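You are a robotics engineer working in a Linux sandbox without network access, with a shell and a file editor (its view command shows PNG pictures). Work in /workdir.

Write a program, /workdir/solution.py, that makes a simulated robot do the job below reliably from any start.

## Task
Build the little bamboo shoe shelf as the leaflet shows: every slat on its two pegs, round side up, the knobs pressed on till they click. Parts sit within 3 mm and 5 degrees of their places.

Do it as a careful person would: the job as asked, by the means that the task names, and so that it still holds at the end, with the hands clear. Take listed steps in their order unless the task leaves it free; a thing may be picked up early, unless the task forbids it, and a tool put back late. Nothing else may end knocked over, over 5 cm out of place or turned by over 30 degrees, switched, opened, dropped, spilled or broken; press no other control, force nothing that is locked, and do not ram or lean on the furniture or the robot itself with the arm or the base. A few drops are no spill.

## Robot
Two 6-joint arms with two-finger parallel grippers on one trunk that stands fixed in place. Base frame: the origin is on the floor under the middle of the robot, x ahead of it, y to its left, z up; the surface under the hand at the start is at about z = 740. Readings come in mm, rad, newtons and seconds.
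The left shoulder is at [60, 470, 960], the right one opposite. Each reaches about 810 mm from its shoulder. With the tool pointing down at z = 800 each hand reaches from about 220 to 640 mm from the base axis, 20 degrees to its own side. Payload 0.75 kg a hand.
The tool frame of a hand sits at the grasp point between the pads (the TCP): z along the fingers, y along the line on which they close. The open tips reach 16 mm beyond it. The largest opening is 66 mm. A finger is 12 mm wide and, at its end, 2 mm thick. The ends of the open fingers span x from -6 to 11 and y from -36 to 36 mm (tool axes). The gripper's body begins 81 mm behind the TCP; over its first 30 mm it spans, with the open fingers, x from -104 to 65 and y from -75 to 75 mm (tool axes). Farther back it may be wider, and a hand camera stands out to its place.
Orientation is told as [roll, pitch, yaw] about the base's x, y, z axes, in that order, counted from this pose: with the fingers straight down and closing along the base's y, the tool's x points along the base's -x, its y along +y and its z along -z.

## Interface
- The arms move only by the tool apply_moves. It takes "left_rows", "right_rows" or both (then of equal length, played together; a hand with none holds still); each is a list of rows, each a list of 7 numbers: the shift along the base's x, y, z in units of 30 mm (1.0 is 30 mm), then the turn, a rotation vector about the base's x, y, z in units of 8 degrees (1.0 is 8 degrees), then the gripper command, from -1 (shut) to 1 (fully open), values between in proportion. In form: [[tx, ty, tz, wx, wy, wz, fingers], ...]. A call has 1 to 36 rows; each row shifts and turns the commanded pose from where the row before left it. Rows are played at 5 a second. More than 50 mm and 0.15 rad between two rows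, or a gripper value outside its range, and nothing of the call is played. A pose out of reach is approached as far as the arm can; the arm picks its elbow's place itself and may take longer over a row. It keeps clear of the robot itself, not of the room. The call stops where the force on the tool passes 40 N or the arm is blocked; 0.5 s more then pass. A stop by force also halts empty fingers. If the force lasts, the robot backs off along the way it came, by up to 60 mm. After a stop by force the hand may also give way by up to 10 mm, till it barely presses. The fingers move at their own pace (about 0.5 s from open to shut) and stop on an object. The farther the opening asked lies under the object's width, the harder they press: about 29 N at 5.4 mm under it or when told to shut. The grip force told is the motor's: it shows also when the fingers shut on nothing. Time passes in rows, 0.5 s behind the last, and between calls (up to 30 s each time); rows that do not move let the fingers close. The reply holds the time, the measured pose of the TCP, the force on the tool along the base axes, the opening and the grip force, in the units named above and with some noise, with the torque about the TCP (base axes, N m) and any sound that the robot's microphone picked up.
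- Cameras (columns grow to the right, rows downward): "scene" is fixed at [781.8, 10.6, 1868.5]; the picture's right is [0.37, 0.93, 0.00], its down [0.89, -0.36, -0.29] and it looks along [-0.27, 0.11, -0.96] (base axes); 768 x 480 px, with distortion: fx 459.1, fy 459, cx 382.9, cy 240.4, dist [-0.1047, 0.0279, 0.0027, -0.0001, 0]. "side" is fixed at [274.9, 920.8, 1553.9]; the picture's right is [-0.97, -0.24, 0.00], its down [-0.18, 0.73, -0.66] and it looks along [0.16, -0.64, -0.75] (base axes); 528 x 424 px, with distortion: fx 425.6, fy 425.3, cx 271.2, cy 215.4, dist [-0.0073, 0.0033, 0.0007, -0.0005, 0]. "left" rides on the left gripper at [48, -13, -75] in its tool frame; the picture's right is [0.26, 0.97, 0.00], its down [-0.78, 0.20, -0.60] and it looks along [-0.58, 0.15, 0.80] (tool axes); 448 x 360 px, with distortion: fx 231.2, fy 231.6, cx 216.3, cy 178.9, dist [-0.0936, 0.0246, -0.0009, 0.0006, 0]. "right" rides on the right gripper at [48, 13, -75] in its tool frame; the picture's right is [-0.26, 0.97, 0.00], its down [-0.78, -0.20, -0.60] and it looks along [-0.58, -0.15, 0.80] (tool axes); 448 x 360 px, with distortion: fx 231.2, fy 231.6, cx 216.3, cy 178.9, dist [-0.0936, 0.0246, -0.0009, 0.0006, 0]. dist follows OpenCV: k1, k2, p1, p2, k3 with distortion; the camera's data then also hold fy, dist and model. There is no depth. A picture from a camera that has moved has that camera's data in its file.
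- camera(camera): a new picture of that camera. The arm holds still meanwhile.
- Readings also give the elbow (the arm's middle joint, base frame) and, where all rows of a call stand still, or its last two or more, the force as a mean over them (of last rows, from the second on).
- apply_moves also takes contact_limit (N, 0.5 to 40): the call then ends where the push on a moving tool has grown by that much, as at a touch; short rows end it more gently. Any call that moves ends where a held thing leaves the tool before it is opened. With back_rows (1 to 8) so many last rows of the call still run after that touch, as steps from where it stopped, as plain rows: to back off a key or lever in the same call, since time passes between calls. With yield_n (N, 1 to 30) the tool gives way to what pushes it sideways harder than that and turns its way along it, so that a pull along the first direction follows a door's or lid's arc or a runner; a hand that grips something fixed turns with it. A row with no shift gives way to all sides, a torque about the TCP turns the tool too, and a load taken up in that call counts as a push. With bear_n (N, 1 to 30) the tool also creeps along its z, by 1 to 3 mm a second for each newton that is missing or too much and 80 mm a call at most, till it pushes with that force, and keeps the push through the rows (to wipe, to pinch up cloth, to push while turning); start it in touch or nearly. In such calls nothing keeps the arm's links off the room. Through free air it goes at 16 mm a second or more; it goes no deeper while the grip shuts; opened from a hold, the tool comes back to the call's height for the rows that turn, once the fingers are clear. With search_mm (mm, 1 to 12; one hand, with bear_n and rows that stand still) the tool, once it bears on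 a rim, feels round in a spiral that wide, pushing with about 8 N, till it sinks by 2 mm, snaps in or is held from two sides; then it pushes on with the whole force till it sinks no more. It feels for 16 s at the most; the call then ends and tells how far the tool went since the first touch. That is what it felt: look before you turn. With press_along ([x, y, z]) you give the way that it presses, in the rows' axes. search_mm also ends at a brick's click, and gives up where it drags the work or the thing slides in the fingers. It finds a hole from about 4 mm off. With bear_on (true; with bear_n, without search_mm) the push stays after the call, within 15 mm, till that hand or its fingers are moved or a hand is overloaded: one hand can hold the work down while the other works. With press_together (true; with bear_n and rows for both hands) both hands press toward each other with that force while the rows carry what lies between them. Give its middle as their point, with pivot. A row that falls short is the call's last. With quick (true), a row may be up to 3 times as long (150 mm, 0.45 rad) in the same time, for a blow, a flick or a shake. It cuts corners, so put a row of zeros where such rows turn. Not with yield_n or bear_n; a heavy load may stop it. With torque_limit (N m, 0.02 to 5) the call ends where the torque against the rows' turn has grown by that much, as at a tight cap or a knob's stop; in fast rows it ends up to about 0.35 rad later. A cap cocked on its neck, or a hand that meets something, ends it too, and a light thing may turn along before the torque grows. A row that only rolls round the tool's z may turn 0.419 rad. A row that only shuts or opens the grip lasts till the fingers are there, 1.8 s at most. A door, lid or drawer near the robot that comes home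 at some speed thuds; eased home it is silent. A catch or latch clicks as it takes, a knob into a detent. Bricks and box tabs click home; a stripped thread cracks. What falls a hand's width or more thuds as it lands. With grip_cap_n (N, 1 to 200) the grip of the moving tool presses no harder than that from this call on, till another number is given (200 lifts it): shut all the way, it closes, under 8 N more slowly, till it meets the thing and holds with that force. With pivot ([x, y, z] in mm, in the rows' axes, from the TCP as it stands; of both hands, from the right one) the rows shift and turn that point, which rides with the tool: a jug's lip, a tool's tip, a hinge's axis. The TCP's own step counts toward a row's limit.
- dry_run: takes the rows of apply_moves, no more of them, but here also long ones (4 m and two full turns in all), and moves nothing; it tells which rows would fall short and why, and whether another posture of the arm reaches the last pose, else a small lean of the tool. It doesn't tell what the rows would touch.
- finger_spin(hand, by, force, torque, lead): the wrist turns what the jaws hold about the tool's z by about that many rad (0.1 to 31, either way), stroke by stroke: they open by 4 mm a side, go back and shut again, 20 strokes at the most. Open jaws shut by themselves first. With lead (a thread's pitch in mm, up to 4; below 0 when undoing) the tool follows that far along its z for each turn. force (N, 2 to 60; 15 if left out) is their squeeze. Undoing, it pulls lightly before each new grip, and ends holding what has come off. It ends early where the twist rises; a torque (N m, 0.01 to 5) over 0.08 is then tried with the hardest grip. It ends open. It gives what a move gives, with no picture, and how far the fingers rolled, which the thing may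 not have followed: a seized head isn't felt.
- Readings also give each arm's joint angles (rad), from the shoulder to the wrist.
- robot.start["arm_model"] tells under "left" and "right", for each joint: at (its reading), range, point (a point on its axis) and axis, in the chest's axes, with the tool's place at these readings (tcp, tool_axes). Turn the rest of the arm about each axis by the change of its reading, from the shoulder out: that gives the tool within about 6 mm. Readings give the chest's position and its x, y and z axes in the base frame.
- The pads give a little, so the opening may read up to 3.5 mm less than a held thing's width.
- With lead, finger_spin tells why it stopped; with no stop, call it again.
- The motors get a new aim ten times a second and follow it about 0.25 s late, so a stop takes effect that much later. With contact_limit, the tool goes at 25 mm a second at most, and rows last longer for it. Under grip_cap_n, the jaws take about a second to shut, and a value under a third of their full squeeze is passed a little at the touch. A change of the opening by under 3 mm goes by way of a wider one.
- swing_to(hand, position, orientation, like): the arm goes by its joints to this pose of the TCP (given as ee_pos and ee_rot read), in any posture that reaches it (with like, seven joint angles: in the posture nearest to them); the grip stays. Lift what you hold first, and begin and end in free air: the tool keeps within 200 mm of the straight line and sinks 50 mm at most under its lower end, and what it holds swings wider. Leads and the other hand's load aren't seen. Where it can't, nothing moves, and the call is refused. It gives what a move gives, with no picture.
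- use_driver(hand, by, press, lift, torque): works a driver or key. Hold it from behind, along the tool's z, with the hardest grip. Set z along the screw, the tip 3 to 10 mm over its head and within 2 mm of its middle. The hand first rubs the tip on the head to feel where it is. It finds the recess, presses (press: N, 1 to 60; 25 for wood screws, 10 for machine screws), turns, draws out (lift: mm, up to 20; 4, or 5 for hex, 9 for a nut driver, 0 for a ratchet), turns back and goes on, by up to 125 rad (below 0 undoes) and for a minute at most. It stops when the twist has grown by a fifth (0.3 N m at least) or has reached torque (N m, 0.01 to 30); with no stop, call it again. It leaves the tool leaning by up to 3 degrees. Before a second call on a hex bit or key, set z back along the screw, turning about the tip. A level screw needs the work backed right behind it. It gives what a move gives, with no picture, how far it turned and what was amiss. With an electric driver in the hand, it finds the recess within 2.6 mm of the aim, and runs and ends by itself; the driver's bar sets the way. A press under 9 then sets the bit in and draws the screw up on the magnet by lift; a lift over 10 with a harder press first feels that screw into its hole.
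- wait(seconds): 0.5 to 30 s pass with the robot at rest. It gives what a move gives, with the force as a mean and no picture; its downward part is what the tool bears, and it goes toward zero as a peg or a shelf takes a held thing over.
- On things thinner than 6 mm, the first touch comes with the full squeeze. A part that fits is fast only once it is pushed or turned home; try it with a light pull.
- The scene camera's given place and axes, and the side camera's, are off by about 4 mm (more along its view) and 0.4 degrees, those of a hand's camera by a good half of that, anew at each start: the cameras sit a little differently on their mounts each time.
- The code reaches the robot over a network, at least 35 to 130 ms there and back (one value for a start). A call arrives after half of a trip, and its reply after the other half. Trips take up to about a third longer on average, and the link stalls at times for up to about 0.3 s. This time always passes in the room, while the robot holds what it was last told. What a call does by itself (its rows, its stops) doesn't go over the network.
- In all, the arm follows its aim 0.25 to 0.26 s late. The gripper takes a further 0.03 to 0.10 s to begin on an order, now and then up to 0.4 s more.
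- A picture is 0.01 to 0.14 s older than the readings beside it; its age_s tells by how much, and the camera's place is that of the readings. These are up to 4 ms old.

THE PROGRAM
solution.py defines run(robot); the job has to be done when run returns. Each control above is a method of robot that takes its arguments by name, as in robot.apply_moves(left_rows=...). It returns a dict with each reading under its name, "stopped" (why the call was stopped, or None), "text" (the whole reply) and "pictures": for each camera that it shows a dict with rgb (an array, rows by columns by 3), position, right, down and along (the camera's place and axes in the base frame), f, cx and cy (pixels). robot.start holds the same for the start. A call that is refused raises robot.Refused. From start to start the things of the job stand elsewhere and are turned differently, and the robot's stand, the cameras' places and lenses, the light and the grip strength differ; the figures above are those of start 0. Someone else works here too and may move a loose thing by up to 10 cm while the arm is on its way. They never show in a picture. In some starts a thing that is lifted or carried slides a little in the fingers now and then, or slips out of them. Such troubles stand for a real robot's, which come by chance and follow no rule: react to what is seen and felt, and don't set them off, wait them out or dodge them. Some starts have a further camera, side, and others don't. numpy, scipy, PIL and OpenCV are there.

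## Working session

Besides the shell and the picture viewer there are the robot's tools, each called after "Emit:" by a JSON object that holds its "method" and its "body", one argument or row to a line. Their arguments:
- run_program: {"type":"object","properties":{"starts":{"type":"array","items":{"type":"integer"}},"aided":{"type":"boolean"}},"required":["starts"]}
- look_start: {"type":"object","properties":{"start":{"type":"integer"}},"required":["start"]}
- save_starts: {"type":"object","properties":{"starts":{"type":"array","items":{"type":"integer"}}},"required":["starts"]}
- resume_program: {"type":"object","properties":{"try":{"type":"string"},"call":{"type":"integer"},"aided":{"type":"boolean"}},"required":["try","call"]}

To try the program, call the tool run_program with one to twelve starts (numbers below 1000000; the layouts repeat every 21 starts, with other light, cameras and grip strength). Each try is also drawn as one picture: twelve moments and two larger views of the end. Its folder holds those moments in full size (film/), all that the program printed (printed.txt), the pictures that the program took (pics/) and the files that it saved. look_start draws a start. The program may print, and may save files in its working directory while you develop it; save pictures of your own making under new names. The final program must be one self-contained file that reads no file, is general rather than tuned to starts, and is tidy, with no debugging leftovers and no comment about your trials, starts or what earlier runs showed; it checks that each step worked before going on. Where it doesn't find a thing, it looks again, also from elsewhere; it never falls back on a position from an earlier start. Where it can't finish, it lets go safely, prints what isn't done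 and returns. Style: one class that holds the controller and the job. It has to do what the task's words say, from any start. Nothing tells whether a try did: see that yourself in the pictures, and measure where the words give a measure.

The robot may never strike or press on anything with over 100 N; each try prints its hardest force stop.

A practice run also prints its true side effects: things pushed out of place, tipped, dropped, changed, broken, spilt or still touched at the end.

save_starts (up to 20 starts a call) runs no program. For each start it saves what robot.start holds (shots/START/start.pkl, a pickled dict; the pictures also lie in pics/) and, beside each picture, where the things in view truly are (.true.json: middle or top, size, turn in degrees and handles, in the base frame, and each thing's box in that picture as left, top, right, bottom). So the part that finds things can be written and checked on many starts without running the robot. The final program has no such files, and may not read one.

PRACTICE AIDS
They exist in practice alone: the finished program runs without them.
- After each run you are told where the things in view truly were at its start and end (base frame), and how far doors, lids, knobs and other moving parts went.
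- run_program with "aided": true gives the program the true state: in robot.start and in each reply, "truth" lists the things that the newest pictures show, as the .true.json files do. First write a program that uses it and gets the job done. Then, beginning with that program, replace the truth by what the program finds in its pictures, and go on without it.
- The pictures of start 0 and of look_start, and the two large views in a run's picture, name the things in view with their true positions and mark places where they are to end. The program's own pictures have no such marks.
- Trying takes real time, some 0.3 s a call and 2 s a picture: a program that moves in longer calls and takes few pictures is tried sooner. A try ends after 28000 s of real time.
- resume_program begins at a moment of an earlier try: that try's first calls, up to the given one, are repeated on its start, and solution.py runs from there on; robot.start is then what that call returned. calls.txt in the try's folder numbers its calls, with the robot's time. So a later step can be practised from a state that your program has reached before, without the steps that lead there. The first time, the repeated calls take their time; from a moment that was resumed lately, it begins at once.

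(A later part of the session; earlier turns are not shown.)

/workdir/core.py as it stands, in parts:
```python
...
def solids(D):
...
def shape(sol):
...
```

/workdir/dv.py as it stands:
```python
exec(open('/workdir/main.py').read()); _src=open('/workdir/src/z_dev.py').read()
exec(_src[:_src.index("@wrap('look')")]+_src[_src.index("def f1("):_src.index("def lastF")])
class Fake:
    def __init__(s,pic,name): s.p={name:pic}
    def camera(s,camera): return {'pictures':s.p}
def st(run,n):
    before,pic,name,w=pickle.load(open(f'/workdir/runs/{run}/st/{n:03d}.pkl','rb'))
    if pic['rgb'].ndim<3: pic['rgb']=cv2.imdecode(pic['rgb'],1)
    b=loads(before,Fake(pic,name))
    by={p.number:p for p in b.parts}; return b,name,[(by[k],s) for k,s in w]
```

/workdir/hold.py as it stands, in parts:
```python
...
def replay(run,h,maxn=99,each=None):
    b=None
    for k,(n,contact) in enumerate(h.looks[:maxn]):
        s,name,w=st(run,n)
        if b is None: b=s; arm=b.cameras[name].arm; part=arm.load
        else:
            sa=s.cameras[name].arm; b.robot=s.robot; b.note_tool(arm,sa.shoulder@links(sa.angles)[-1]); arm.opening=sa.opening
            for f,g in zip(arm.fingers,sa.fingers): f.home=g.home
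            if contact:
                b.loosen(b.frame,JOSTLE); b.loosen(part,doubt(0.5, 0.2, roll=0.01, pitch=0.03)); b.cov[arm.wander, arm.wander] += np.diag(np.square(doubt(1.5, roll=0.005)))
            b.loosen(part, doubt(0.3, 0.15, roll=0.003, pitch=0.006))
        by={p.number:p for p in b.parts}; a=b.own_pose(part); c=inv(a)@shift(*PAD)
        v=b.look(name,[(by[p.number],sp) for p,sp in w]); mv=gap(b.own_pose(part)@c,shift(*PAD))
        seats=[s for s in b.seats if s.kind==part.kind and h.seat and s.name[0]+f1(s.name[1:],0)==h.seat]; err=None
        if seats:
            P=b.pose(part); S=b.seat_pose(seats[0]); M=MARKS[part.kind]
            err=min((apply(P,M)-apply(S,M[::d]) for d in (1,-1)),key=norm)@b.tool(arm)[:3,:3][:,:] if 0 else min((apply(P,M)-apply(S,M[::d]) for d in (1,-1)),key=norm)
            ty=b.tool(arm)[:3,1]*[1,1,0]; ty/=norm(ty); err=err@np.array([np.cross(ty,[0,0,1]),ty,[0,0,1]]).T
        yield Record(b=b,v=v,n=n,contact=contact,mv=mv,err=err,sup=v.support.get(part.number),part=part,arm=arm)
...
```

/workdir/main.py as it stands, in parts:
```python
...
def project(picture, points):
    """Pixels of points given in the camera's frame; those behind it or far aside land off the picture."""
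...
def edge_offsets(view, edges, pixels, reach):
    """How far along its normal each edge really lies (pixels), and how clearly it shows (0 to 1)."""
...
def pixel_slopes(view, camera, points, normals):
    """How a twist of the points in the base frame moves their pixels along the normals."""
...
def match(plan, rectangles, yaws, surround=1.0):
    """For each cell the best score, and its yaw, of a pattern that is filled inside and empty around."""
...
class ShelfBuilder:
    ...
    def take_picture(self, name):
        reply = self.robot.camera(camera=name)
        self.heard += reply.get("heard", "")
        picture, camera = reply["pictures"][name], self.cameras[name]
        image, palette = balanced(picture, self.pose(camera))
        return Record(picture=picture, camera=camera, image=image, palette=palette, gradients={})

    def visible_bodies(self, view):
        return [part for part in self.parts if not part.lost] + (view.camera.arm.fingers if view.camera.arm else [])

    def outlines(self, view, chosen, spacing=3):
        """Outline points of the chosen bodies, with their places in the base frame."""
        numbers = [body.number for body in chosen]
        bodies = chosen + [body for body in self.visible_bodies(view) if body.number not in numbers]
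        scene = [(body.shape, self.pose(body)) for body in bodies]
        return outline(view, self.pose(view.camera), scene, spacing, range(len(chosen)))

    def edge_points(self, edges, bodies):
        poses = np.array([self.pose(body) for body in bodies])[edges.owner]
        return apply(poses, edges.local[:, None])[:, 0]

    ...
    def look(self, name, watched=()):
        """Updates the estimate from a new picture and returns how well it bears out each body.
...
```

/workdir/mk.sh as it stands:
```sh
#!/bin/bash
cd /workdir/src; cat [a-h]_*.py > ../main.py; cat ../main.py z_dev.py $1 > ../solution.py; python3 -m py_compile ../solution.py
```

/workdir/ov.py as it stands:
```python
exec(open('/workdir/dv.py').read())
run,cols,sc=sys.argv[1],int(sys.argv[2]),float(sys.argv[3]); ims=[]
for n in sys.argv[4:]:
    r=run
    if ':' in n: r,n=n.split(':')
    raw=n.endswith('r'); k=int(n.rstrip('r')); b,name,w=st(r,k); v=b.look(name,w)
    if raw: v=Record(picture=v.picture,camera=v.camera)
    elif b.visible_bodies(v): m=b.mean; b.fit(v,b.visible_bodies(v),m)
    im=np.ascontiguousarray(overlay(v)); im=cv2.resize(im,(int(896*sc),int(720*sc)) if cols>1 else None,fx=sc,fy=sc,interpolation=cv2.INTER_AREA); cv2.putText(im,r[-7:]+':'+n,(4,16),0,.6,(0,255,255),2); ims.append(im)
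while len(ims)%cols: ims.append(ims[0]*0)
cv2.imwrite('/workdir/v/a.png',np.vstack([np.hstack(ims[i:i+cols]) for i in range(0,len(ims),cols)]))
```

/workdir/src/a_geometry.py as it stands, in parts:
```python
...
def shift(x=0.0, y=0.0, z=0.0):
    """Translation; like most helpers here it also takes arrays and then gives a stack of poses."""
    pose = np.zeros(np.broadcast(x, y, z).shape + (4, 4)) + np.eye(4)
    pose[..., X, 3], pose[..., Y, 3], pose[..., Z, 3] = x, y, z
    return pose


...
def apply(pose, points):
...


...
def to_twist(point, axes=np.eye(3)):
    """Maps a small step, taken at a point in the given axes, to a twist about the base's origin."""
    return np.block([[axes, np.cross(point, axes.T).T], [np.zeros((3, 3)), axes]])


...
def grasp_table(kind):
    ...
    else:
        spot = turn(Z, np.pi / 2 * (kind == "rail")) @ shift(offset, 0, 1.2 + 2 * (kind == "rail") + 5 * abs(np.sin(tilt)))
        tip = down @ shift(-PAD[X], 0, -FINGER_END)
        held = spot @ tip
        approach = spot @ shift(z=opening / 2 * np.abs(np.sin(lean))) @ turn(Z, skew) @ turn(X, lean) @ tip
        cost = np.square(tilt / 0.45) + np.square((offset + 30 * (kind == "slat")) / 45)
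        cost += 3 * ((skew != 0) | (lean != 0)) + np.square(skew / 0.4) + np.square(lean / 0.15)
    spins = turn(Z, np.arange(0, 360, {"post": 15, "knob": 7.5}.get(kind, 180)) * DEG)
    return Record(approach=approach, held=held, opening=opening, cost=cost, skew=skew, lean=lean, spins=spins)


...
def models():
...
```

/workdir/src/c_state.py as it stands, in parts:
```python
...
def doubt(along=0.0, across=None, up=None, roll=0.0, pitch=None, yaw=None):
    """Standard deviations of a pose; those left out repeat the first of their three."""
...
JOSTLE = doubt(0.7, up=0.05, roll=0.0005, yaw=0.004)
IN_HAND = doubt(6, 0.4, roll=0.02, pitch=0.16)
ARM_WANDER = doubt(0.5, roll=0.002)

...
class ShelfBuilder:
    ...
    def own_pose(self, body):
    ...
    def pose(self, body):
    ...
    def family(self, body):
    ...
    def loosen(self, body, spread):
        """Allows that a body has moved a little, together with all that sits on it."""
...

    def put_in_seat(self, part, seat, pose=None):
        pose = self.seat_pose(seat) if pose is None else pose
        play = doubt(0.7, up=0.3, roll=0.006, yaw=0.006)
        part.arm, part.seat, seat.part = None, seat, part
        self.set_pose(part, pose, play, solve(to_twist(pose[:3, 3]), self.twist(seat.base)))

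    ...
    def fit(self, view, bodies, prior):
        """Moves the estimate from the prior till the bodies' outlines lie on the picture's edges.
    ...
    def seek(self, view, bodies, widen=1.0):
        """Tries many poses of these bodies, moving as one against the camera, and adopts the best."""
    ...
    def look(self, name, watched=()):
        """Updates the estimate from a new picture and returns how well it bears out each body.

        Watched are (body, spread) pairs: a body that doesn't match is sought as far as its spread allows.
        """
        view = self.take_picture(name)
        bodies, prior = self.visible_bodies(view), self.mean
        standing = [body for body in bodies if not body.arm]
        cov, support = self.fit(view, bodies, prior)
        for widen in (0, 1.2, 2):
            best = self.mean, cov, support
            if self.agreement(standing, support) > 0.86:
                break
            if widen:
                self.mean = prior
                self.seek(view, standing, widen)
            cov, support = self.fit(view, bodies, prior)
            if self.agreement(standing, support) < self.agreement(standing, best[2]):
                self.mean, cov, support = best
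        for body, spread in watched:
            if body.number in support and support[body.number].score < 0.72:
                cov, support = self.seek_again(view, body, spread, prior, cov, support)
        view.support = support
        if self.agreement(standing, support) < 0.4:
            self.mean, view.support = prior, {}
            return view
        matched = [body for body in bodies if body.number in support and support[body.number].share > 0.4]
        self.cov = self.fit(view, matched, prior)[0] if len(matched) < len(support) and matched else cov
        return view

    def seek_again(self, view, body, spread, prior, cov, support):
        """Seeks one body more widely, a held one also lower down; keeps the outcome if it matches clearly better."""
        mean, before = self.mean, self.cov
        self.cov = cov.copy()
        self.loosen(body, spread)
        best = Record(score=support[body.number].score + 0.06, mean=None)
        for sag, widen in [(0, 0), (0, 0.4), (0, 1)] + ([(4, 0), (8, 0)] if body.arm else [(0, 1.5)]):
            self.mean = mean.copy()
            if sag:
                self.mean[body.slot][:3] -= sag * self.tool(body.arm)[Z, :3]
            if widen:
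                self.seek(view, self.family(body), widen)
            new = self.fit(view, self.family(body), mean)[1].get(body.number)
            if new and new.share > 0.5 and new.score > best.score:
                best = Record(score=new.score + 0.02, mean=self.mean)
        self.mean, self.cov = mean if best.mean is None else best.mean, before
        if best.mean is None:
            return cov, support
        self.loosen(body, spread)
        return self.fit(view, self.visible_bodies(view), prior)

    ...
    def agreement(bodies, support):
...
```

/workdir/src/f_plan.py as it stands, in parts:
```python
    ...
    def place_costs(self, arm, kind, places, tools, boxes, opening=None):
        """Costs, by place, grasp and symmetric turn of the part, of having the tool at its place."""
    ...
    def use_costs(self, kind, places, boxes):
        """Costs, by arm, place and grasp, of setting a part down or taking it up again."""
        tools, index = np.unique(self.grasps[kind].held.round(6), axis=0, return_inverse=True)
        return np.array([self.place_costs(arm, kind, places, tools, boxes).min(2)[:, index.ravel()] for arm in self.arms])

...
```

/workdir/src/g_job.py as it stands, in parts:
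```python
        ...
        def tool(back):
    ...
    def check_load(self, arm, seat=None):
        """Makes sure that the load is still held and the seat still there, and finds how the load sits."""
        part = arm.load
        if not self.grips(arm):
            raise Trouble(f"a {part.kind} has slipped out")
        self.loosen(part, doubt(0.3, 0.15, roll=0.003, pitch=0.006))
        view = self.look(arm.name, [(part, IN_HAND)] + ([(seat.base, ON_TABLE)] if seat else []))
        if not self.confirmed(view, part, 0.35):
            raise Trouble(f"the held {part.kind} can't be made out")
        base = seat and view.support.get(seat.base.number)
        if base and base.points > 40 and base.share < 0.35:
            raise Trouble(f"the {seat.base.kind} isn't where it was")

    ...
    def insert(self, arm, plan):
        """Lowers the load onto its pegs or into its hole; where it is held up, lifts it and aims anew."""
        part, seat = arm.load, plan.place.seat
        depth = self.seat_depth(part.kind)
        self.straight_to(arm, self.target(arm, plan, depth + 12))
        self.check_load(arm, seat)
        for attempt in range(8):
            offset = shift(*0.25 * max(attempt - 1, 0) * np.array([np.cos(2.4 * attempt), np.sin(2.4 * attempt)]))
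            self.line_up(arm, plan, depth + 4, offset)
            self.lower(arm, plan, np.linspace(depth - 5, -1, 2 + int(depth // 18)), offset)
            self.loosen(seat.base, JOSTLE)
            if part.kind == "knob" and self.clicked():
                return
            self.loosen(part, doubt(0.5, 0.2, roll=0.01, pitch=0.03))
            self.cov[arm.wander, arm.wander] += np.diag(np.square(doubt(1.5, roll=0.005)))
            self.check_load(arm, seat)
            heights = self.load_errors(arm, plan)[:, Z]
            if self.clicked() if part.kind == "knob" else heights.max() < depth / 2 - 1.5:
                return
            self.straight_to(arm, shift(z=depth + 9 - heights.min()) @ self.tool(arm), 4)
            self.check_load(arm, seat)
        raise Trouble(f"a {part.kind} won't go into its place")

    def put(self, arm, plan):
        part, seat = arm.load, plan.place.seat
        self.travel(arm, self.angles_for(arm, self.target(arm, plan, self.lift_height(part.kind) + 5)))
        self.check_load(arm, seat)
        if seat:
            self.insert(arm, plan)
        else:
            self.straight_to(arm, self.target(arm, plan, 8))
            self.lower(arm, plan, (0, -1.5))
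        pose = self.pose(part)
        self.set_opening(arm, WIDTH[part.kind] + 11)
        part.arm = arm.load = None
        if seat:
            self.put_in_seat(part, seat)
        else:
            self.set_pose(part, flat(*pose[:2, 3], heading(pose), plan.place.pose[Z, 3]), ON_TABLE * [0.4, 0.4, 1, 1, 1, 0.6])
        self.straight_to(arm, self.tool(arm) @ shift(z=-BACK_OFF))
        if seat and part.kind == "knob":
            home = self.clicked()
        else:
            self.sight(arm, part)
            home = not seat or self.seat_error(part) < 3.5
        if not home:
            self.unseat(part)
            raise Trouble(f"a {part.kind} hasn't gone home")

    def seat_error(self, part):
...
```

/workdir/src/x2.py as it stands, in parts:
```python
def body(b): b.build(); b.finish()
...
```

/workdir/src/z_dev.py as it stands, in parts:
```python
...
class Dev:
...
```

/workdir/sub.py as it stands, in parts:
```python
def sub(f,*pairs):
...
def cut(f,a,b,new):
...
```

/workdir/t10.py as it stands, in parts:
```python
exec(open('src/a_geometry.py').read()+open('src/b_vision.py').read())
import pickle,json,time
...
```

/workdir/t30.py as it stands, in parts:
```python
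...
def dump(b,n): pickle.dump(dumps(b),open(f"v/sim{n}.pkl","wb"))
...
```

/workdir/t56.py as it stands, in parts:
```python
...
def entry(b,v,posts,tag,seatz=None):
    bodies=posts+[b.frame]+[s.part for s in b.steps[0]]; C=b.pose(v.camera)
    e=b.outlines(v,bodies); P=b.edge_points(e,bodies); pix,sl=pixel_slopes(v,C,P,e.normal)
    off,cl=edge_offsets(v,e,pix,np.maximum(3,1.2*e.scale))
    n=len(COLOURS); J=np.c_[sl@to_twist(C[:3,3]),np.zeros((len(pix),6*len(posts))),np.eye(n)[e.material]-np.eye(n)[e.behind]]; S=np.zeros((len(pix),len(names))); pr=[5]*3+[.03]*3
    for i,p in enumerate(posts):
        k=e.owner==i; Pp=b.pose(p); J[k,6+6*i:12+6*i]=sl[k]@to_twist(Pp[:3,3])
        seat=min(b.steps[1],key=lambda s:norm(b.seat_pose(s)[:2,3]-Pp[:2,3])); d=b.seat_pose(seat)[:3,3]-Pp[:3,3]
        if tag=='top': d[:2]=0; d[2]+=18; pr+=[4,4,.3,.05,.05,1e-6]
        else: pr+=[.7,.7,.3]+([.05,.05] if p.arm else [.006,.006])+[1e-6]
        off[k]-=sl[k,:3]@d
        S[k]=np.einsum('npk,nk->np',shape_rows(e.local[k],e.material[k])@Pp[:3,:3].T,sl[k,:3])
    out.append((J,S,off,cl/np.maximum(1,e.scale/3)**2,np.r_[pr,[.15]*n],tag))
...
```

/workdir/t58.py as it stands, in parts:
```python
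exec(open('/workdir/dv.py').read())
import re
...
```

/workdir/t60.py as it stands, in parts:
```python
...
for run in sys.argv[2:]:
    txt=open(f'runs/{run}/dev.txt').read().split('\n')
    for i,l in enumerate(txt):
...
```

View /workdir/v/a.png

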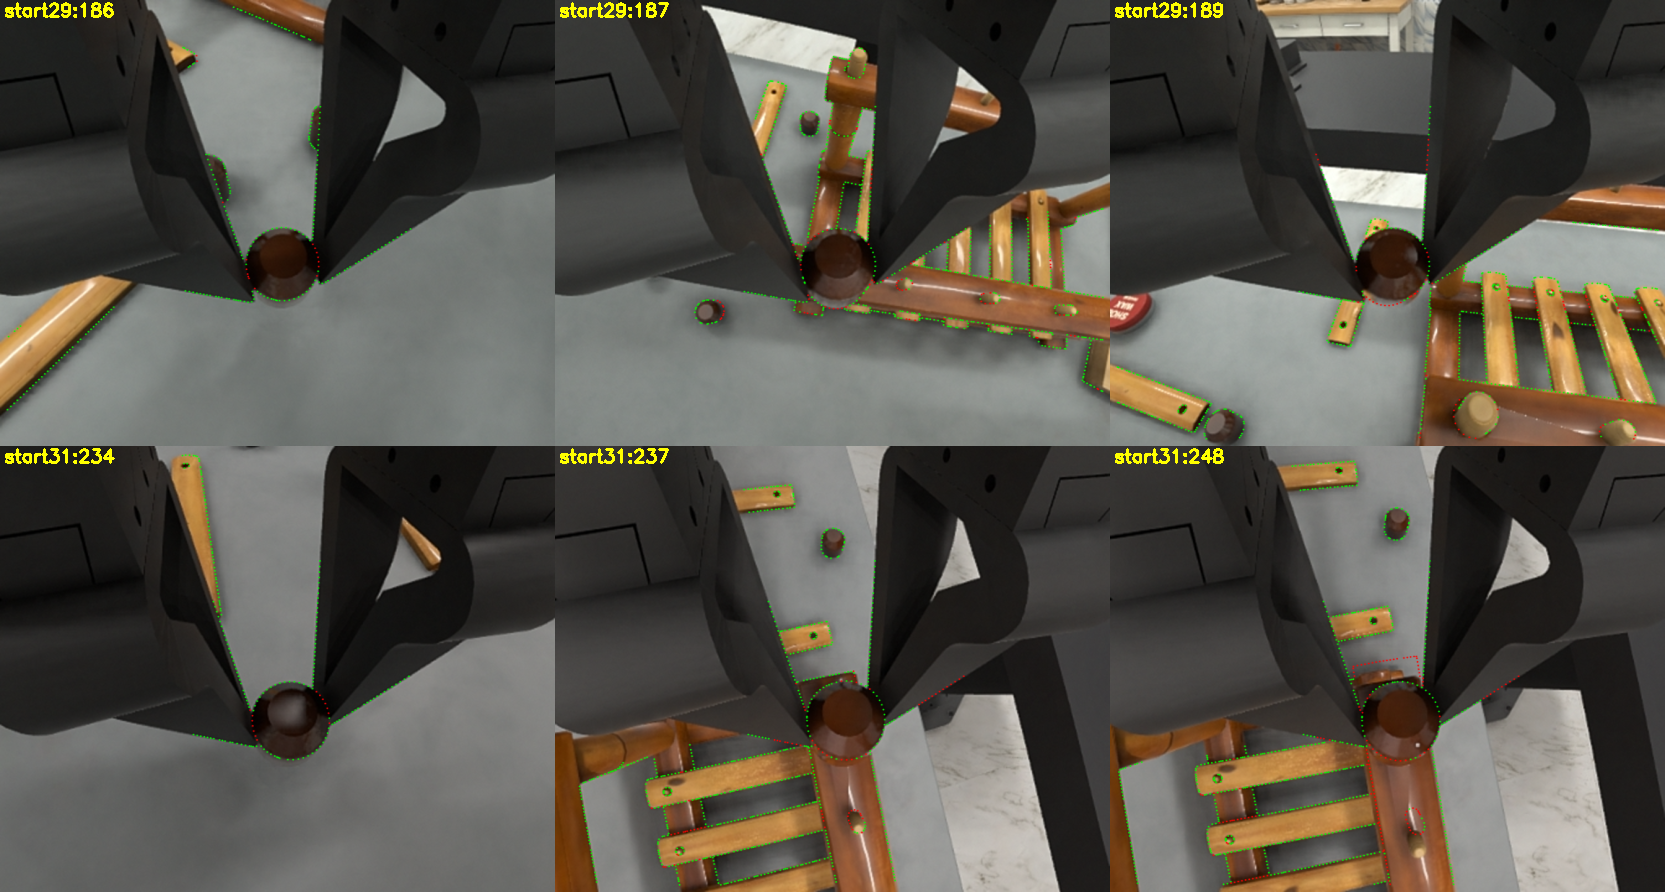

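```bash
cd /workdir; export OMP_NUM_THREADS=1; python3 hold.py rail 8 017_start2{1,3,5,6,7,9} 017_start3{0,1} | cut -c1-330
```

```text
21 c421 rail29 -12 frame[68 0 146] 67 55 56 57 60 C[-0.0 -0.2 0.5 -0.0 -0.7 -0.2] | ok
21 c448 rail30 12 frame[-68 0 146] 63 56 60 62 61 C[-0.1 -0.3 -0.2 -0.1 -0.7 -0.1] | ok
23 c200 rail30 -36 table[427 36 -1] 59 56 | ok
23 c514 rail30 24 frame[68 0 146] 42 32#169[-0.1 -0.2 -0.6][1.3 -0.5 -0.3] 32 30 46#172[2.2 -0.0 -0.7][-0.5 1.2 0.0] 29#173[3.7 -0.3 -2.5][1.0 -1.4 -0.0] C[-4.8 0.2 42.9 -4.6 3.0 34.5] 32#174[-15.9 0.3 8.3][0.7 1.0 -0.6] 34#175[8.7 0.1 -3.1][-0.8 -5.1 -0.1] | ok
23 c586 rail29 0 frame[-68 0 146] 70 63 63 64 68 C[0.1 -0.5 1.9 0.1 -0.0 0.5] | ok
25 c230 rail29 33 table[492 132 -4] 57#73[-1.0 -0.1 -2.8][2.6 -0.1 -0.9] 47 | ok
25 c836 rail29 33 frame[68 0 146] 58 46 47 46 49 C[0.2 1.1 37.4 0.2 0.2 38.5] 45 46 49#281[-13.5 -0.6 8.6][1.5 2.8 -1.9] C[18.3 4.2 35.1 18.4 -0.5 41.9] | 910 the held rail can't be made 
25 c923 rail30 33 frame[68 0 146] 52#303[0.2 -0.2 -1.5][0.7 -0.3 -0.4] 51 49 50 48#307[0.1 0.0 -0.2][0.1 1.5 0.1] C[1.8 1.5 37.1 1.8 0.8 37.4] 48 45 48 C[1.9 2.4 36.4 1.9 -0.1 37.0] | 1000 a rail won't go into its pl
25 c1014 rail30 -24 frame[68 0 146] 54 56 56 55 58 C[1.4 1.0 -2.4 1.3 0.7 2.4] | ok
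25 c1042 rail29 12 frame[-68 0 146] 65 64 62 63 64 C[-0.2 0.4 -0.0 -0.2 -0.1 2.0] | ok
26 c273 rail29 33 table[434 72 -2] 61#84[0.3 -0.7 -1.4][-0.3 -0.2 -0.1] 49 | ok
26 c493 rail29 -24 frame[68 0 146] 62#156[0.6 -0.1 0.1][1.1 -0.8 0.7] 55 58 61 62 C[-0.7 0.8 -0.8 -0.7 0.5 1.3] | ok
26 c519 rail30 0 frame[-68 0 146] 66 65 66 62 66 C[0.2 -0.5 0.1 0.2 0.1 0.4] | ok
27 c205 rail30 33 table[445 83 -1] 56#67[0.1 -0.6 -1.5][-0.5 0.4 -0.2] 41 | ok
27 c519 rail30 -24 frame[68 0 146] 60#166[0.6 -0.1 -0.7][1.0 -0.2 0.8] 54 58 56 54 53 C[1.5 0.5 -1.6 1.4 0.3 1.0] | ok
27 c554 rail29 0 frame[-68 0 146] 69#175[1.1 -0.1 -1.2][1.3 0.4 0.3] 67 67 62 60 C[-2.1 1.8 1.8 -2.1 -0.2 0.8] | ok
29 c221 rail30 33 table[438 63 1] 58#73[0.1 -0.6 -2.4][-0.4 0.5 0.2] 50 | ok
29 c510 rail30 -24 frame[68 0 146] 58 55 54 55 52 C[0.1 1.6 -0.1 0.1 1.5 0.1] | ok
29 c536 rail29 0 frame[-68 0 146] 67#177[0.4 -0.2 -0.4][1.6 0.2 0.5] 63 60 60 59 C[-1.7 0.6 2.3 -1.7 0.1 0.5] | ok
30 c485 rail30 0 frame[68 0 146] 61#161[-0.0 -0.1 -0.5][1.8 0.3 -0.4] 61 61 61 63 58 C[-1.1 2.1 0.2 -1.1 0.1 -0.1] | ok
30 c517 rail29 24 frame[-68 0 146] 57#170[0.1 -0.3 -1.8][-0.4 -0.3 -0.1] 59 61 60 58 C[-0.1 0.7 -0.3 -0.1 -0.5 1.6] | ok
31 c228 rail30 24 table[434 141 -2] 47#69[-3.5 -0.9 -4.2][-5.8 -0.0 3.5] 39#70[2.3 -0.0 -1.8][1.0 0.3 -0.7] | ok
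31 c700 rail30 -12 frame[68 0 146] 54 54 55 54 57 C[0.8 1.3 0.8 0.8 0.3 -0.6] | ok
31 c726 rail29 0 frame[-68 0 146] 69#225[0.7 -0.3 -0.7][1.0 0.4 -0.9] 64 66 64 68 C[-0.3 -0.3 2.1 -0.3 0.0 0.0] | ok
```

```bash
cd /workdir; export OMP_NUM_THREADS=1; python3 ov.py 017_start25 2 0.9 274 277 017_start23:168 017_start23:171
```

```text
(no output)
```

View /workdir/v/a.png

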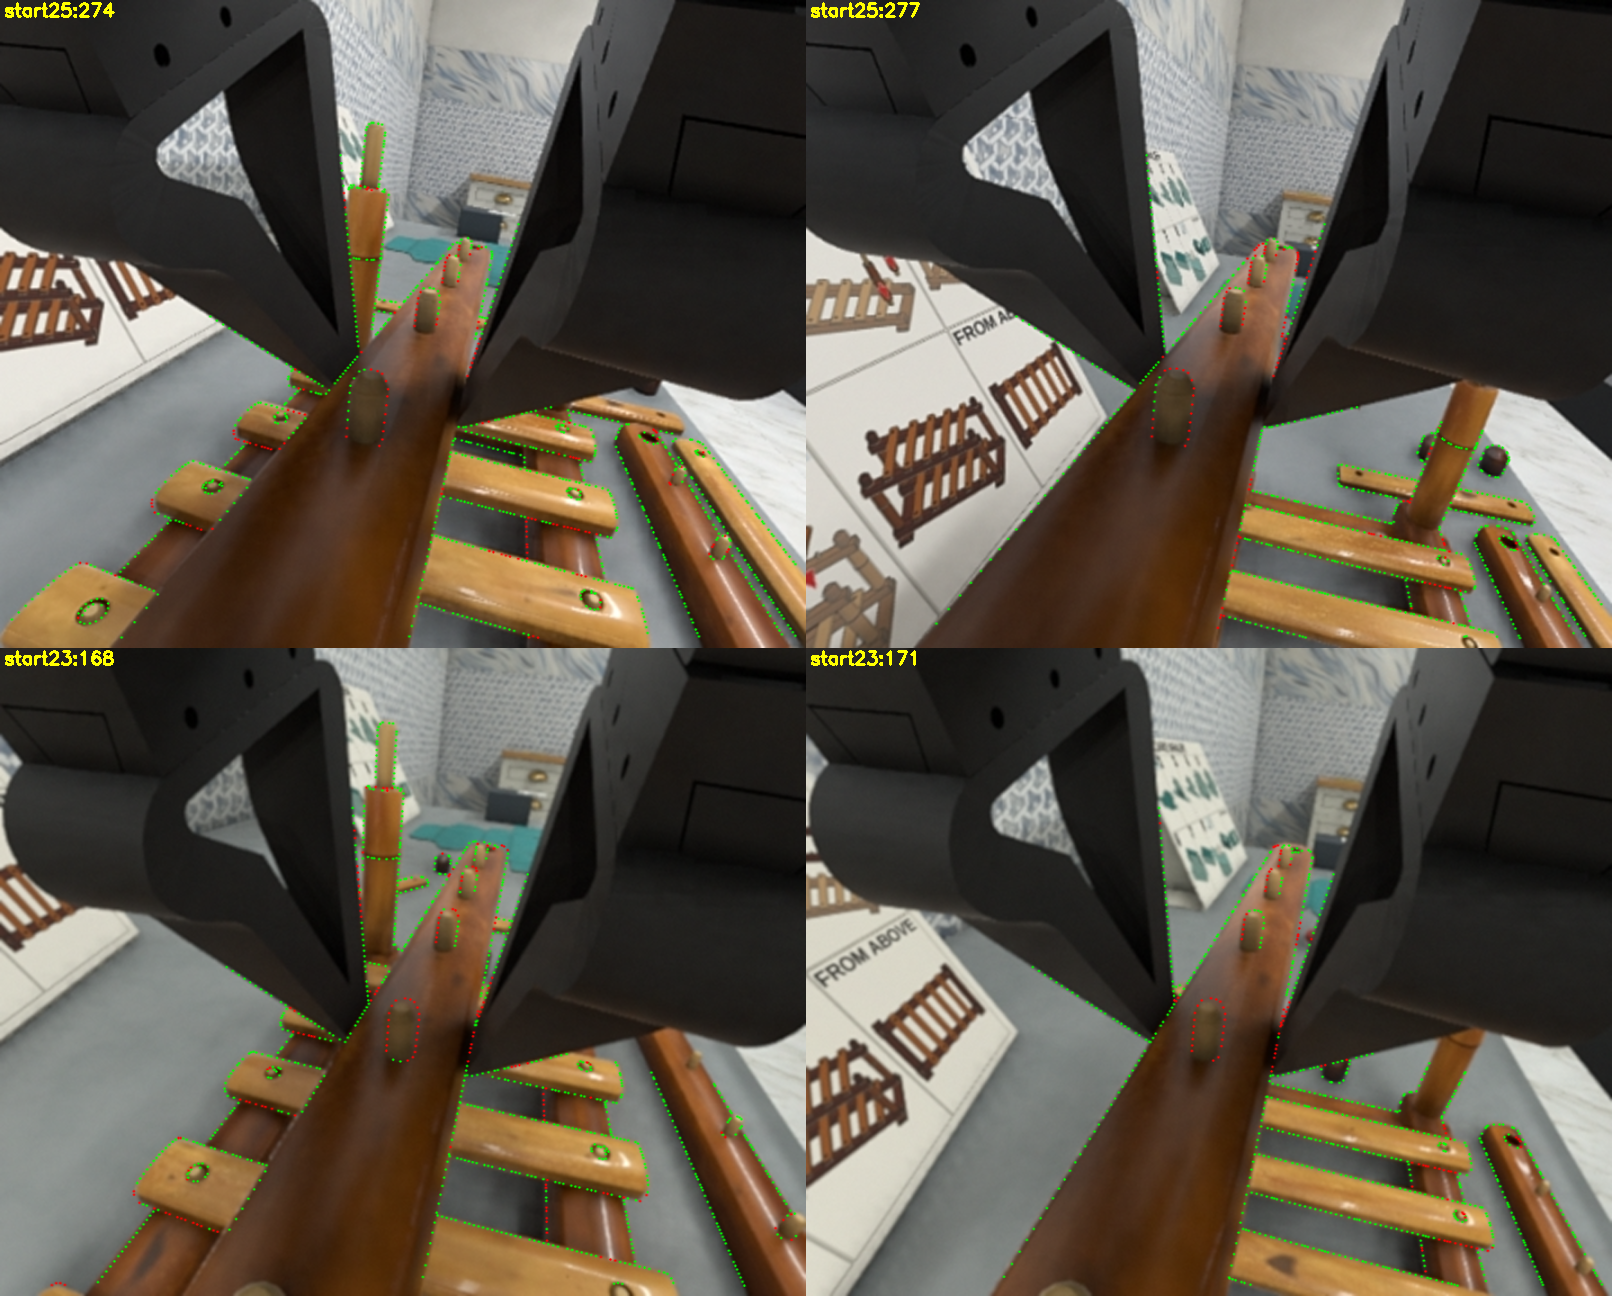

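```bash
cd /workdir; for f in runs/*/dev.txt; do n=$(grep -n "TROUBLE.*\(left the tool\|slipped out\)" $f | head -3 | cut -d: -f1); for k in $n; do echo "$f: $(head -$k $f | grep '^PICK' | tail -1 | cut -c1-110)"; head -$k $f | tail -4 | cut -c1-150; tail -n +$k $f | grep -m1 SURVEY | cut -c1-150; done; done; cat runs/*/dev.txt | grep -c ^PICK; cat runs/01[5-7]*/dev.txt | grep ^PICK | awk '{print substr($3,1,4)}' | sort | uniq -c
```

```text
runs/014_start3/dev.txt: PICK c261 post26 at [511 319 747] left cost 1.2 tcp [9 0 120] tilt -30 skew 0 lean 0 t1051
  look#536 c305 left agree 0.95 n11 post26:0.88/0.69/77 2.6s
   load moved [0.6 -0.1 -0.3][0.6 4.1 0.3] open 22.4
  !! 306 {'stopped': 'stopped in row 27 (left hand): the held thing left the tool; the commanded pose is now the measured one', 'stopped in row 27 (le
TROUBLE 306 the left arm stopped: stopped in row 27 (left hand): the held thing left the tool; the commanded pose is now the measured one
SURVEY 310 [('post26', 'lost')]
runs/015_start12/dev.txt: PICK c50 slat32 at [393 593 740] left cost 0.0 tcp [-26 0 18] tilt 0 skew 0 lean 0 t270
   load moved [-0.2 -0.1 -0.1][0.2 0.1 0.1] open 21.8
PUT c59 slat32 frame[0 50 36] cost 0.0
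  !! 60 {'stopped': 'stopped in row 14 (left hand): the held thing left the tool; the commanded pose is now the measured one', 'stopped in row 14 (lef
TROUBLE 60 the left arm stopped: stopped in row 14 (left hand): the held thing left the tool; the commanded pose is now the measured one
SURVEY 64 [('slat32', '[455 501 740 11]')]
runs/015_start13/dev.txt: PICK c341 rail30 at [339 147 740] left cost 1.6 tcp [0 25 19] tilt -24 skew 0 lean 0 t1538
  !! 351 {'stops so far': '1, the hardest at 40 N'}
    to c351 [0.0 0.0 59.8][0.0 0.0 0.0] left [-1.5 2.4 -0.1][-0.0 0.1 -0.1] F[-1 0 -6]
   load moved [-0.0 -0.0 -0.0][-0.0 -0.0 -0.0] open 0.0
TROUBLE 351 a rail has slipped out
SURVEY 356 [('rail30', '[350 140 740 0]')]
runs/017_start26/dev.txt: PICK c136 slat40 at [566 -360 740] right cost 6.9 tcp [-53 0 19] tilt 40 skew 0 lean 0 t791
   load moved [-1.0 -0.3 0.9][-0.5 -0.4 -0.3] open 22.2
PUT c147 slat40 frame[0 0 36] cost 5.6
  !! 148 {'stopped': 'stopped in row 10 (right hand): the held thing left the tool; the commanded pose is now the measured one', 'stopped in row 10 (r
TROUBLE 148 the right arm stopped: stopped in row 10 (right hand): the held thing left the tool; the commanded pose is now the measured one
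SURVEY 152 [('slat40', '[485 -429 740 80]')]
455
     75 knob
    126 post
     70 rail
    168 slat
```

```bash
cd /workdir; cat > e.py <<'E'
from sub import *
sub('c_state.py',
"IN_HAND = doubt(6, 0.4, roll=0.02, pitch=0.16)\n",
'''SWAY = doubt(1.2, up=0, yaw=0.005)
# How far a held part may have slid and swung between the pads, and how far it swings when it meets something.
IN_HAND = {kind: doubt(slide, 0.4, roll=0.015, pitch=swing)
           for kind, slide, swing in (("slat", 7, 0.1), ("rail", 4, 0.05), ("post", 3, 0.05), ("knob", 2, 0.02))}
SWING = {"slat": 0.004, "rail": 0.012, "post": 0.03, "knob": 0.01}
''',
'''    def put_in_seat(self''','''    def sway(self):
        """Allows that the posts have leant a little in their holes, taking along what they bear."""
        for seat in self.steps[2]:
            if seat.part:
                posts, effect = [post for post, _ in seat.anchors], np.zeros((len(self.mean), 6))
                knobs = [knob.part for knob in self.steps[3] if knob.part and any(knob.anchors[0][0] is post for post in posts)]
                for part in [seat.part] + knobs + [post.part for post in posts if post.part]:
                    effect[part.slot] = solve(to_twist(self.pose(part)[:3, 3]), to_twist(self.pose(seat.part)[:3, 3]))
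                    if part.kind == "post":
                        effect[part.slot] = np.vstack([np.zeros((3, 6)), np.cross([0, 0, 1], effect[part.slot][:3].T).T / 140])
                self.cov += (effect * np.square(SWAY)) @ effect.T
        for seat in self.steps[4]:
            if seat.part:
                self.loosen(seat.part, SWAY)

    def put_in_seat(self''',
'''        for widen in (0, 1.2, 2):
            best = self.mean, cov, support
            if self.agreement(standing, support) > 0.86:''','''        for widen, enough in ((0, 0.83), (1.2, 0.75), (2, 0.7)):
            best = self.mean, cov, support
            if self.agreement(standing, support) > enough:''',
"support[body.number].score < 0.72:","support[body.number].score < 0.68:")
cut('c_state.py','''        """Seeks one body more widely''','''        self.mean, self.cov = mean if''','''        """Seeks one body more widely, a held one also lower down; the farther off, the better it has to match."""
        mean, before, points = self.mean, self.cov, apply(self.own_pose(body), body.shape.balls[:, :3])
        self.cov = cov.copy()
        self.loosen(body, spread)
        best = Record(score=support[body.number].score, mean=None)
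        for sag, widen in [(0, 0), (0, 0.4), (0, 1)] + ([(4, 0), (8, 0)] if body.arm else [(0, 1.5)]):
            self.mean = mean.copy()
            if sag:
                self.mean[body.slot][:3] -= sag * self.tool(body.arm)[Z, :3]
            if widen:
                self.seek(view, self.family(body), widen)
            new = self.fit(view, self.family(body), mean)[1].get(body.number)
            moved = norm(apply(self.own_pose(body), body.shape.balls[:, :3]) - points, axis=1).max()
            if new and new.share > 0.5 and new.score > 0.45 and new.score - min(0.06 + moved / 50, 0.2) > best.score:
                best = Record(score=new.score - min(0.05 + moved / 50, 0.19), mean=self.mean)
''')
sub('g_job.py',"[(part, IN_HAND)]","[(part, IN_HAND[part.kind])]",
"offset = shift(*0.25 * max(attempt - 1, 0)","offset = shift(*0.35 * max(attempt - 1, 0)",
'''            self.loosen(seat.base, JOSTLE)
            if part.kind == "knob" and''','''            self.loosen(seat.base, JOSTLE)
            self.sway()
            if part.kind == "knob" and''',
"self.loosen(part, doubt(0.5, 0.2, roll=0.01, pitch=0.03))","self.loosen(part, doubt(0.4, 0.2, roll=SWING[part.kind] / 3, pitch=SWING[part.kind]))",
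"self.seat_error(part) < 3.5","self.seat_error(part) < 5")
sub('a_geometry.py',
"    return Record(approach=approach, held=held, opening=opening, cost=cost, skew=skew, lean=lean, spins=spins)",
'''    # Seen at a low angle, a rail hides its posts.
    blind = np.square(np.maximum(tilt - 0.2, 0) / 0.13) * (kind == "rail")
    return Record(approach=approach, held=held, opening=opening, cost=cost, blind=blind, skew=skew, lean=lean, spins=spins)''')
sub('f_plan.py',
'''        return np.array([self.place_costs(arm, kind, places, tools, boxes).min(2)[:, index.ravel()] for arm in self.arms])''',
'''        costs = np.array([self.place_costs(arm, kind, places, tools, boxes).min(2)[:, index.ravel()] for arm in self.arms])
        return costs + np.outer([bool(place.seat) for place in places], self.grasps[kind].blind)''')
E
python3 e.py; ./mk.sh x2.py; sed -i 's/b.loosen(b.frame,JOSTLE); b.loosen(part,doubt(0.5, 0.2, roll=0.01, pitch=0.03));/b.loosen(b.frame,JOSTLE); b.sway(); b.loosen(part,doubt(0.4, 0.2, roll=SWING[part.kind]\/3, pitch=SWING[part.kind]));/; s/v=b.look(name,\[(by\[p.number\],sp) for p,sp in w\])/v=b.look(name,[(by[p.number],IN_HAND[p.kind] if p.arm else sp) for p,sp in w])/; s/if b is None: b=s; arm=b.cameras\[name\].arm; part=arm.load/if b is None: b=s; arm=b.cameras[name].arm; part=arm.load/' hold.py; export OMP_NUM_THREADS=1; (timeout 560 python3 hold.py knob 12 017_start2{1,3,5,6} > o1.txt &  timeout 560 python3 hold.py knob 12 017_start2{7,9} 017_start3{0,1} > o2.txt; wait); cat o1.txt o2.txt | sed 's/frame//' | grep -v table | cut -c1-260
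```

```text
21 c477 knob42 0 [68 145 166] 41 61#156[1.2 0.3 -2.2][-1.2 -0.6 -0.1] 63 63 | ok
21 c497 knob43 -12 [-68 -145 166] 65#161[1.0 0.1 -1.3][-0.0 -0.3 -0.0] 68 67 64#164[-0.6 -0.3 0.0][0.6 -2.2 0.2] 62#165[-1.0 -0.2 -0.1][1.5 -5.1 0.5] C[1.0 -0.7 11.1] 72 68 | ok
21 c530 knob44 -24 [-68 145 166] 92#170[1.1 0.0 -1.2][-0.4 -0.3 -0.3] 67 65 67 78 C[2.1 -0.0 11.2] 67 71 | ok
21 c563 knob41 -42 [68 -145 166] 61 79 66 55 | ok
23 c614 knob41 0 [-68 -145 166] 52 60 51 58 | ok
23 c635 knob42 -12 [68 -145 166] 44#204[-0.5 0.0 3.8][-0.0 0.8 -0.0] 47#205[1.5 0.4 -5.5][-1.6 -2.8 -0.5] 42 43 | ok
23 c661 knob44 -12 [68 145 166] 60#210[0.2 0.0 -1.3][0.3 -1.1 0.1] 69 72 63 60 | ok
23 c688 knob43 48 [-68 145 166] 52 45 40 56 28#221[1.5 0.0 0.7][-0.1 0.6 0.2] C[-0.5 -0.5 -0.1] 45#222[-2.3 -0.6 3.2][-0.2 2.5 0.3] 51#223[-0.1 -0.1 -0.0][-0.2 1.4 0.3] | ok
25 c1081 knob42 -24 [-68 -145 166] 92#354[1.3 0.5 -1.2][0.6 -0.9 0.2] 58 64 57 | ok
25 c1103 knob44 -36 [68 -145 166] 71#360[1.3 0.3 -0.7][-0.2 1.0 -0.2] 65 55 64 53 58 49 C[-1.8 -1.1 18.7] 51 54 52#369[0.4 -0.2 0.3][0.5 2.5 0.2] 65#370[-0.3 0.3 -0.7][-0.1 -2.8 -0.1] 58 C[0.7 -1.4 18.1] | ok
25 c1158 knob43 38 [-68 145 166] 70 70 51 65 | ok
26 c545 knob41 0 [-68 -145 166] 57#173[-0.0 0.1 -1.4][0.3 -1.8 0.1] 72 67 67 | ok
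26 c567 knob42 0 [-68 145 166] 69 53#180[1.0 -0.1 -1.7][-0.3 -1.0 -0.1] 50 49 | ok
26 c591 knob43 0 [68 145 166] 75 62 65 64 | ok
26 c614 knob44 -24 [68 -145 166] 90#191[1.0 0.1 -2.0][0.5 -0.2 0.2] 50 60 50 | ok
27 c582 knob41 -12 [68 145 166] 82#184[0.6 0.3 -0.8][-2.4 -7.8 -0.9] 37 65 57 56 | ok
27 c611 knob42 -24 [68 -145 166] 77#191[1.4 0.2 -1.6][0.1 -0.3 0.1] 60 69 64 | ok
27 c637 knob43 32 [-68 145 166] 78 78 77 71 | ok
27 c664 knob44 -12 [-68 -145 166] 70#203[-0.6 -0.3 -1.3][1.6 -7.4 0.5] 74 72 74 | ok
29 c562 knob41 -12 [68 -145 166] 58#186[0.4 0.2 -1.4][1.1 -7.8 0.3] 37 45 56 | 583 the right arm stopped: stopp
29 c602 knob42 32 [68 145 166] 73#196[-1.4 0.0 -0.2][0.3 -0.5 -0.2] 38 35 58 | ok
29 c641 knob44 -12 [-68 -145 166] 88#204[1.2 0.0 -1.7][1.7 -7.3 0.5] 73 70 68 | ok
29 c661 knob43 56 [-68 145 166] 55 64 63 62 | ok
30 c545 knob41 -24 [-68 -145 166] 82#179[1.3 0.4 -1.5][0.3 -0.3 0.2] 60 75 68 | ok
30 c567 knob43 0 [-68 145 166] 70 70 68 59 | ok
30 c592 knob44 -12 [68 145 166] 78#191[0.2 0.6 -1.2][-2.5 -7.4 -0.6] 63 59 61 | ok
30 c613 knob42 -36 [68 -145 166] 79#197[1.3 0.2 -1.4][1.5 2.1 0.8] 56 36 64 53 | ok
31 c756 knob41 -12 [-68 -145 166] 64#234[1.7 -0.2 -2.2][1.9 -6.5 0.4] 74 53 58 61 C[-3.3 -0.9 20.4] 61 49 55 C[-0.9 0.9 13.7] 58 62 70 C[-2.5 -1.5 20.7] 65 | 875 a knob won't go into its pla
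```

```bash
cd /workdir; export OMP_NUM_THREADS=1; cat > t63.py <<'E'
exec(open('/workdir/dv.py').read())
ims=[]
for a in sys.argv[1:]:
    r,n=a.split(':'); b,name,w=st('017_start'+r,int(n)); v=b.take_picture(name); part=w[0][0]
    b.fit(v,[x for x in b.visible_bodies(v) if x is not part],b.mean)
    e=b.outlines(v,[part]); c=project(v.picture,apply(inv(b.pose(v.camera))@b.pose(part),[[0,0,12]]))[0].astype(int); k=3.5
    im=np.pad(np.clip(v.image*1.5,0,255).astype(np.uint8),((150,150),(150,150),(0,0)))[c[1]+150-48:c[1]+150+48,c[0]+150-40:c[0]+150+40][:,:,::-1]
    im=cv2.resize(im,None,fx=k,fy=k,interpolation=cv2.INTER_CUBIC)
    for u in e.pixel: cv2.circle(im,tuple(int(round(((x+.5)*k-.5)*8)) for x in u-c+[40,48]),8,(0,255,0),-1,cv2.LINE_AA,3)
    im=im[::-1,::-1].copy(); cv2.putText(im,a,(4,16),0,.5,(0,255,255),1); ims.append(im)
cv2.imwrite('v/a.png',np.vstack([np.hstack(ims[i:i+6]) for i in range(0,len(ims),6)]))
E
python3 t63.py 31:233 31:234 29:185 29:186 30:179 30:197 21:155 26:173 29:196 23:217 29:195 27:196
```

```text
(no output)
```

View /workdir/v/a.png

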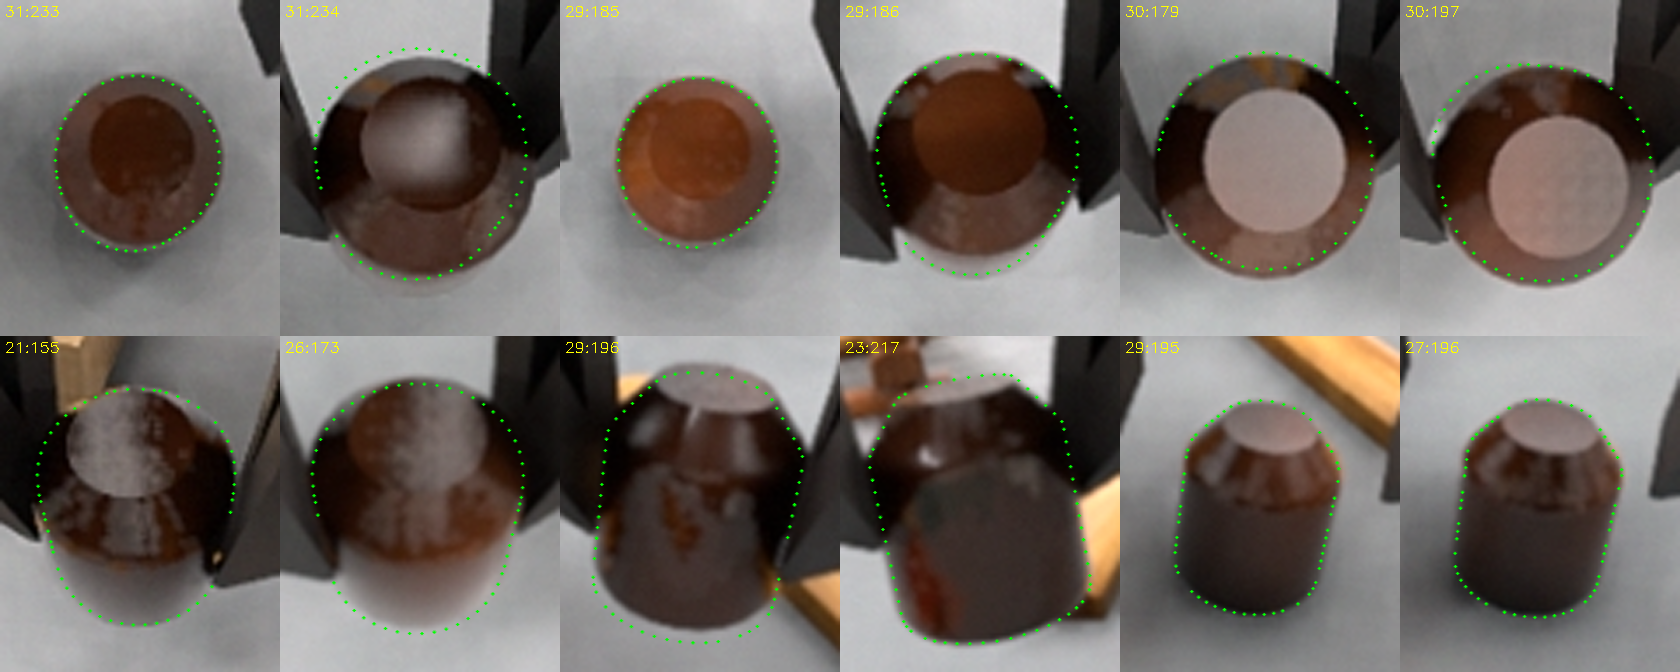

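```bash
cd /workdir; cat > t64.py <<'E'
exec(open('/workdir/dv.py').read())
import re
out=[]
for run in sys.argv[2:]:
    T=open(f'runs/{run}/dev.txt').read().split('\n')
    for i,l in enumerate(T):
        m=re.match(r'  look#(\d+) c\d+ (left|right) agree (\S+) .*knob\d+:(0.9|1.0)',l)
        if not m or 'sight' not in T[i+1] or not T[i-1].startswith('    to') or T[i-2].startswith('   opening'): continue
        b,name,w=st(run,int(m[1])); p=w[0][0]
        if p.kind!='knob': continue
        v=b.look(name,w); C=b.pose(v.camera); e=b.outlines(v,[p],2); P=b.edge_points(e,[p]); pix,sl=pixel_slopes(v,C,P,e.normal)
        off,cl=edge_offsets(v,e,pix,np.maximum(3,1.2*e.scale)); Lc=e.local; r=np.hypot(Lc[:,0],Lc[:,1]); z=Lc[:,2]; rad=np.c_[Lc[:,:2]/r[:,None],0*z]; up=np.array([0,0,1.])+0*rad
        zs=np.unique(Dev.models['knob'].solids[0].corners[:,2]); t=np.clip((z-zs[1])/(zs[2]-zs[1]),0,1)
        D=np.stack([rad*(1-t)[:,None],rad*t[:,None],up*((z>zs[1]-.05)*(1-t))[:,None],up*t[:,None]],1)
        S=np.einsum('npk,nk->np',D@b.pose(p)[:3,:3].T,sl[:,:3])
        out.append((np.c_[sl[:,:3],np.ones(len(z))],S,off,cl*(z>.1),np.array([2,2,.6,.15]),'k'))
pickle.dump(out,open(sys.argv[1],'wb')); print(len(out))
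E
export OMP_NUM_THREADS=1; (python3 t64.py k1.pkl 017_start2{1,3,5,6,8} & python3 t64.py k2.pkl 017_start2{7,9} 017_start3{0,1,2}; wait); sed "s/^names=.*/names='r rtop zcyl ztop'.split(); N=4/; s/^for tags in .*/for tags in (['k'],):/" t57.py > t65.py; python3 t65.py k1.pkl; python3 t65.py k2.pkl
```

```text
10
15
['k'] 10 r:0.09(0.06) rtop:0.01(0.23) zcyl:-0.02(0.45) ztop:-0.06(0.42)
['k'] 15 r:0.16(0.06) rtop:0.01(0.25) zcyl:-0.30(0.44) ztop:-0.07(0.41)
```

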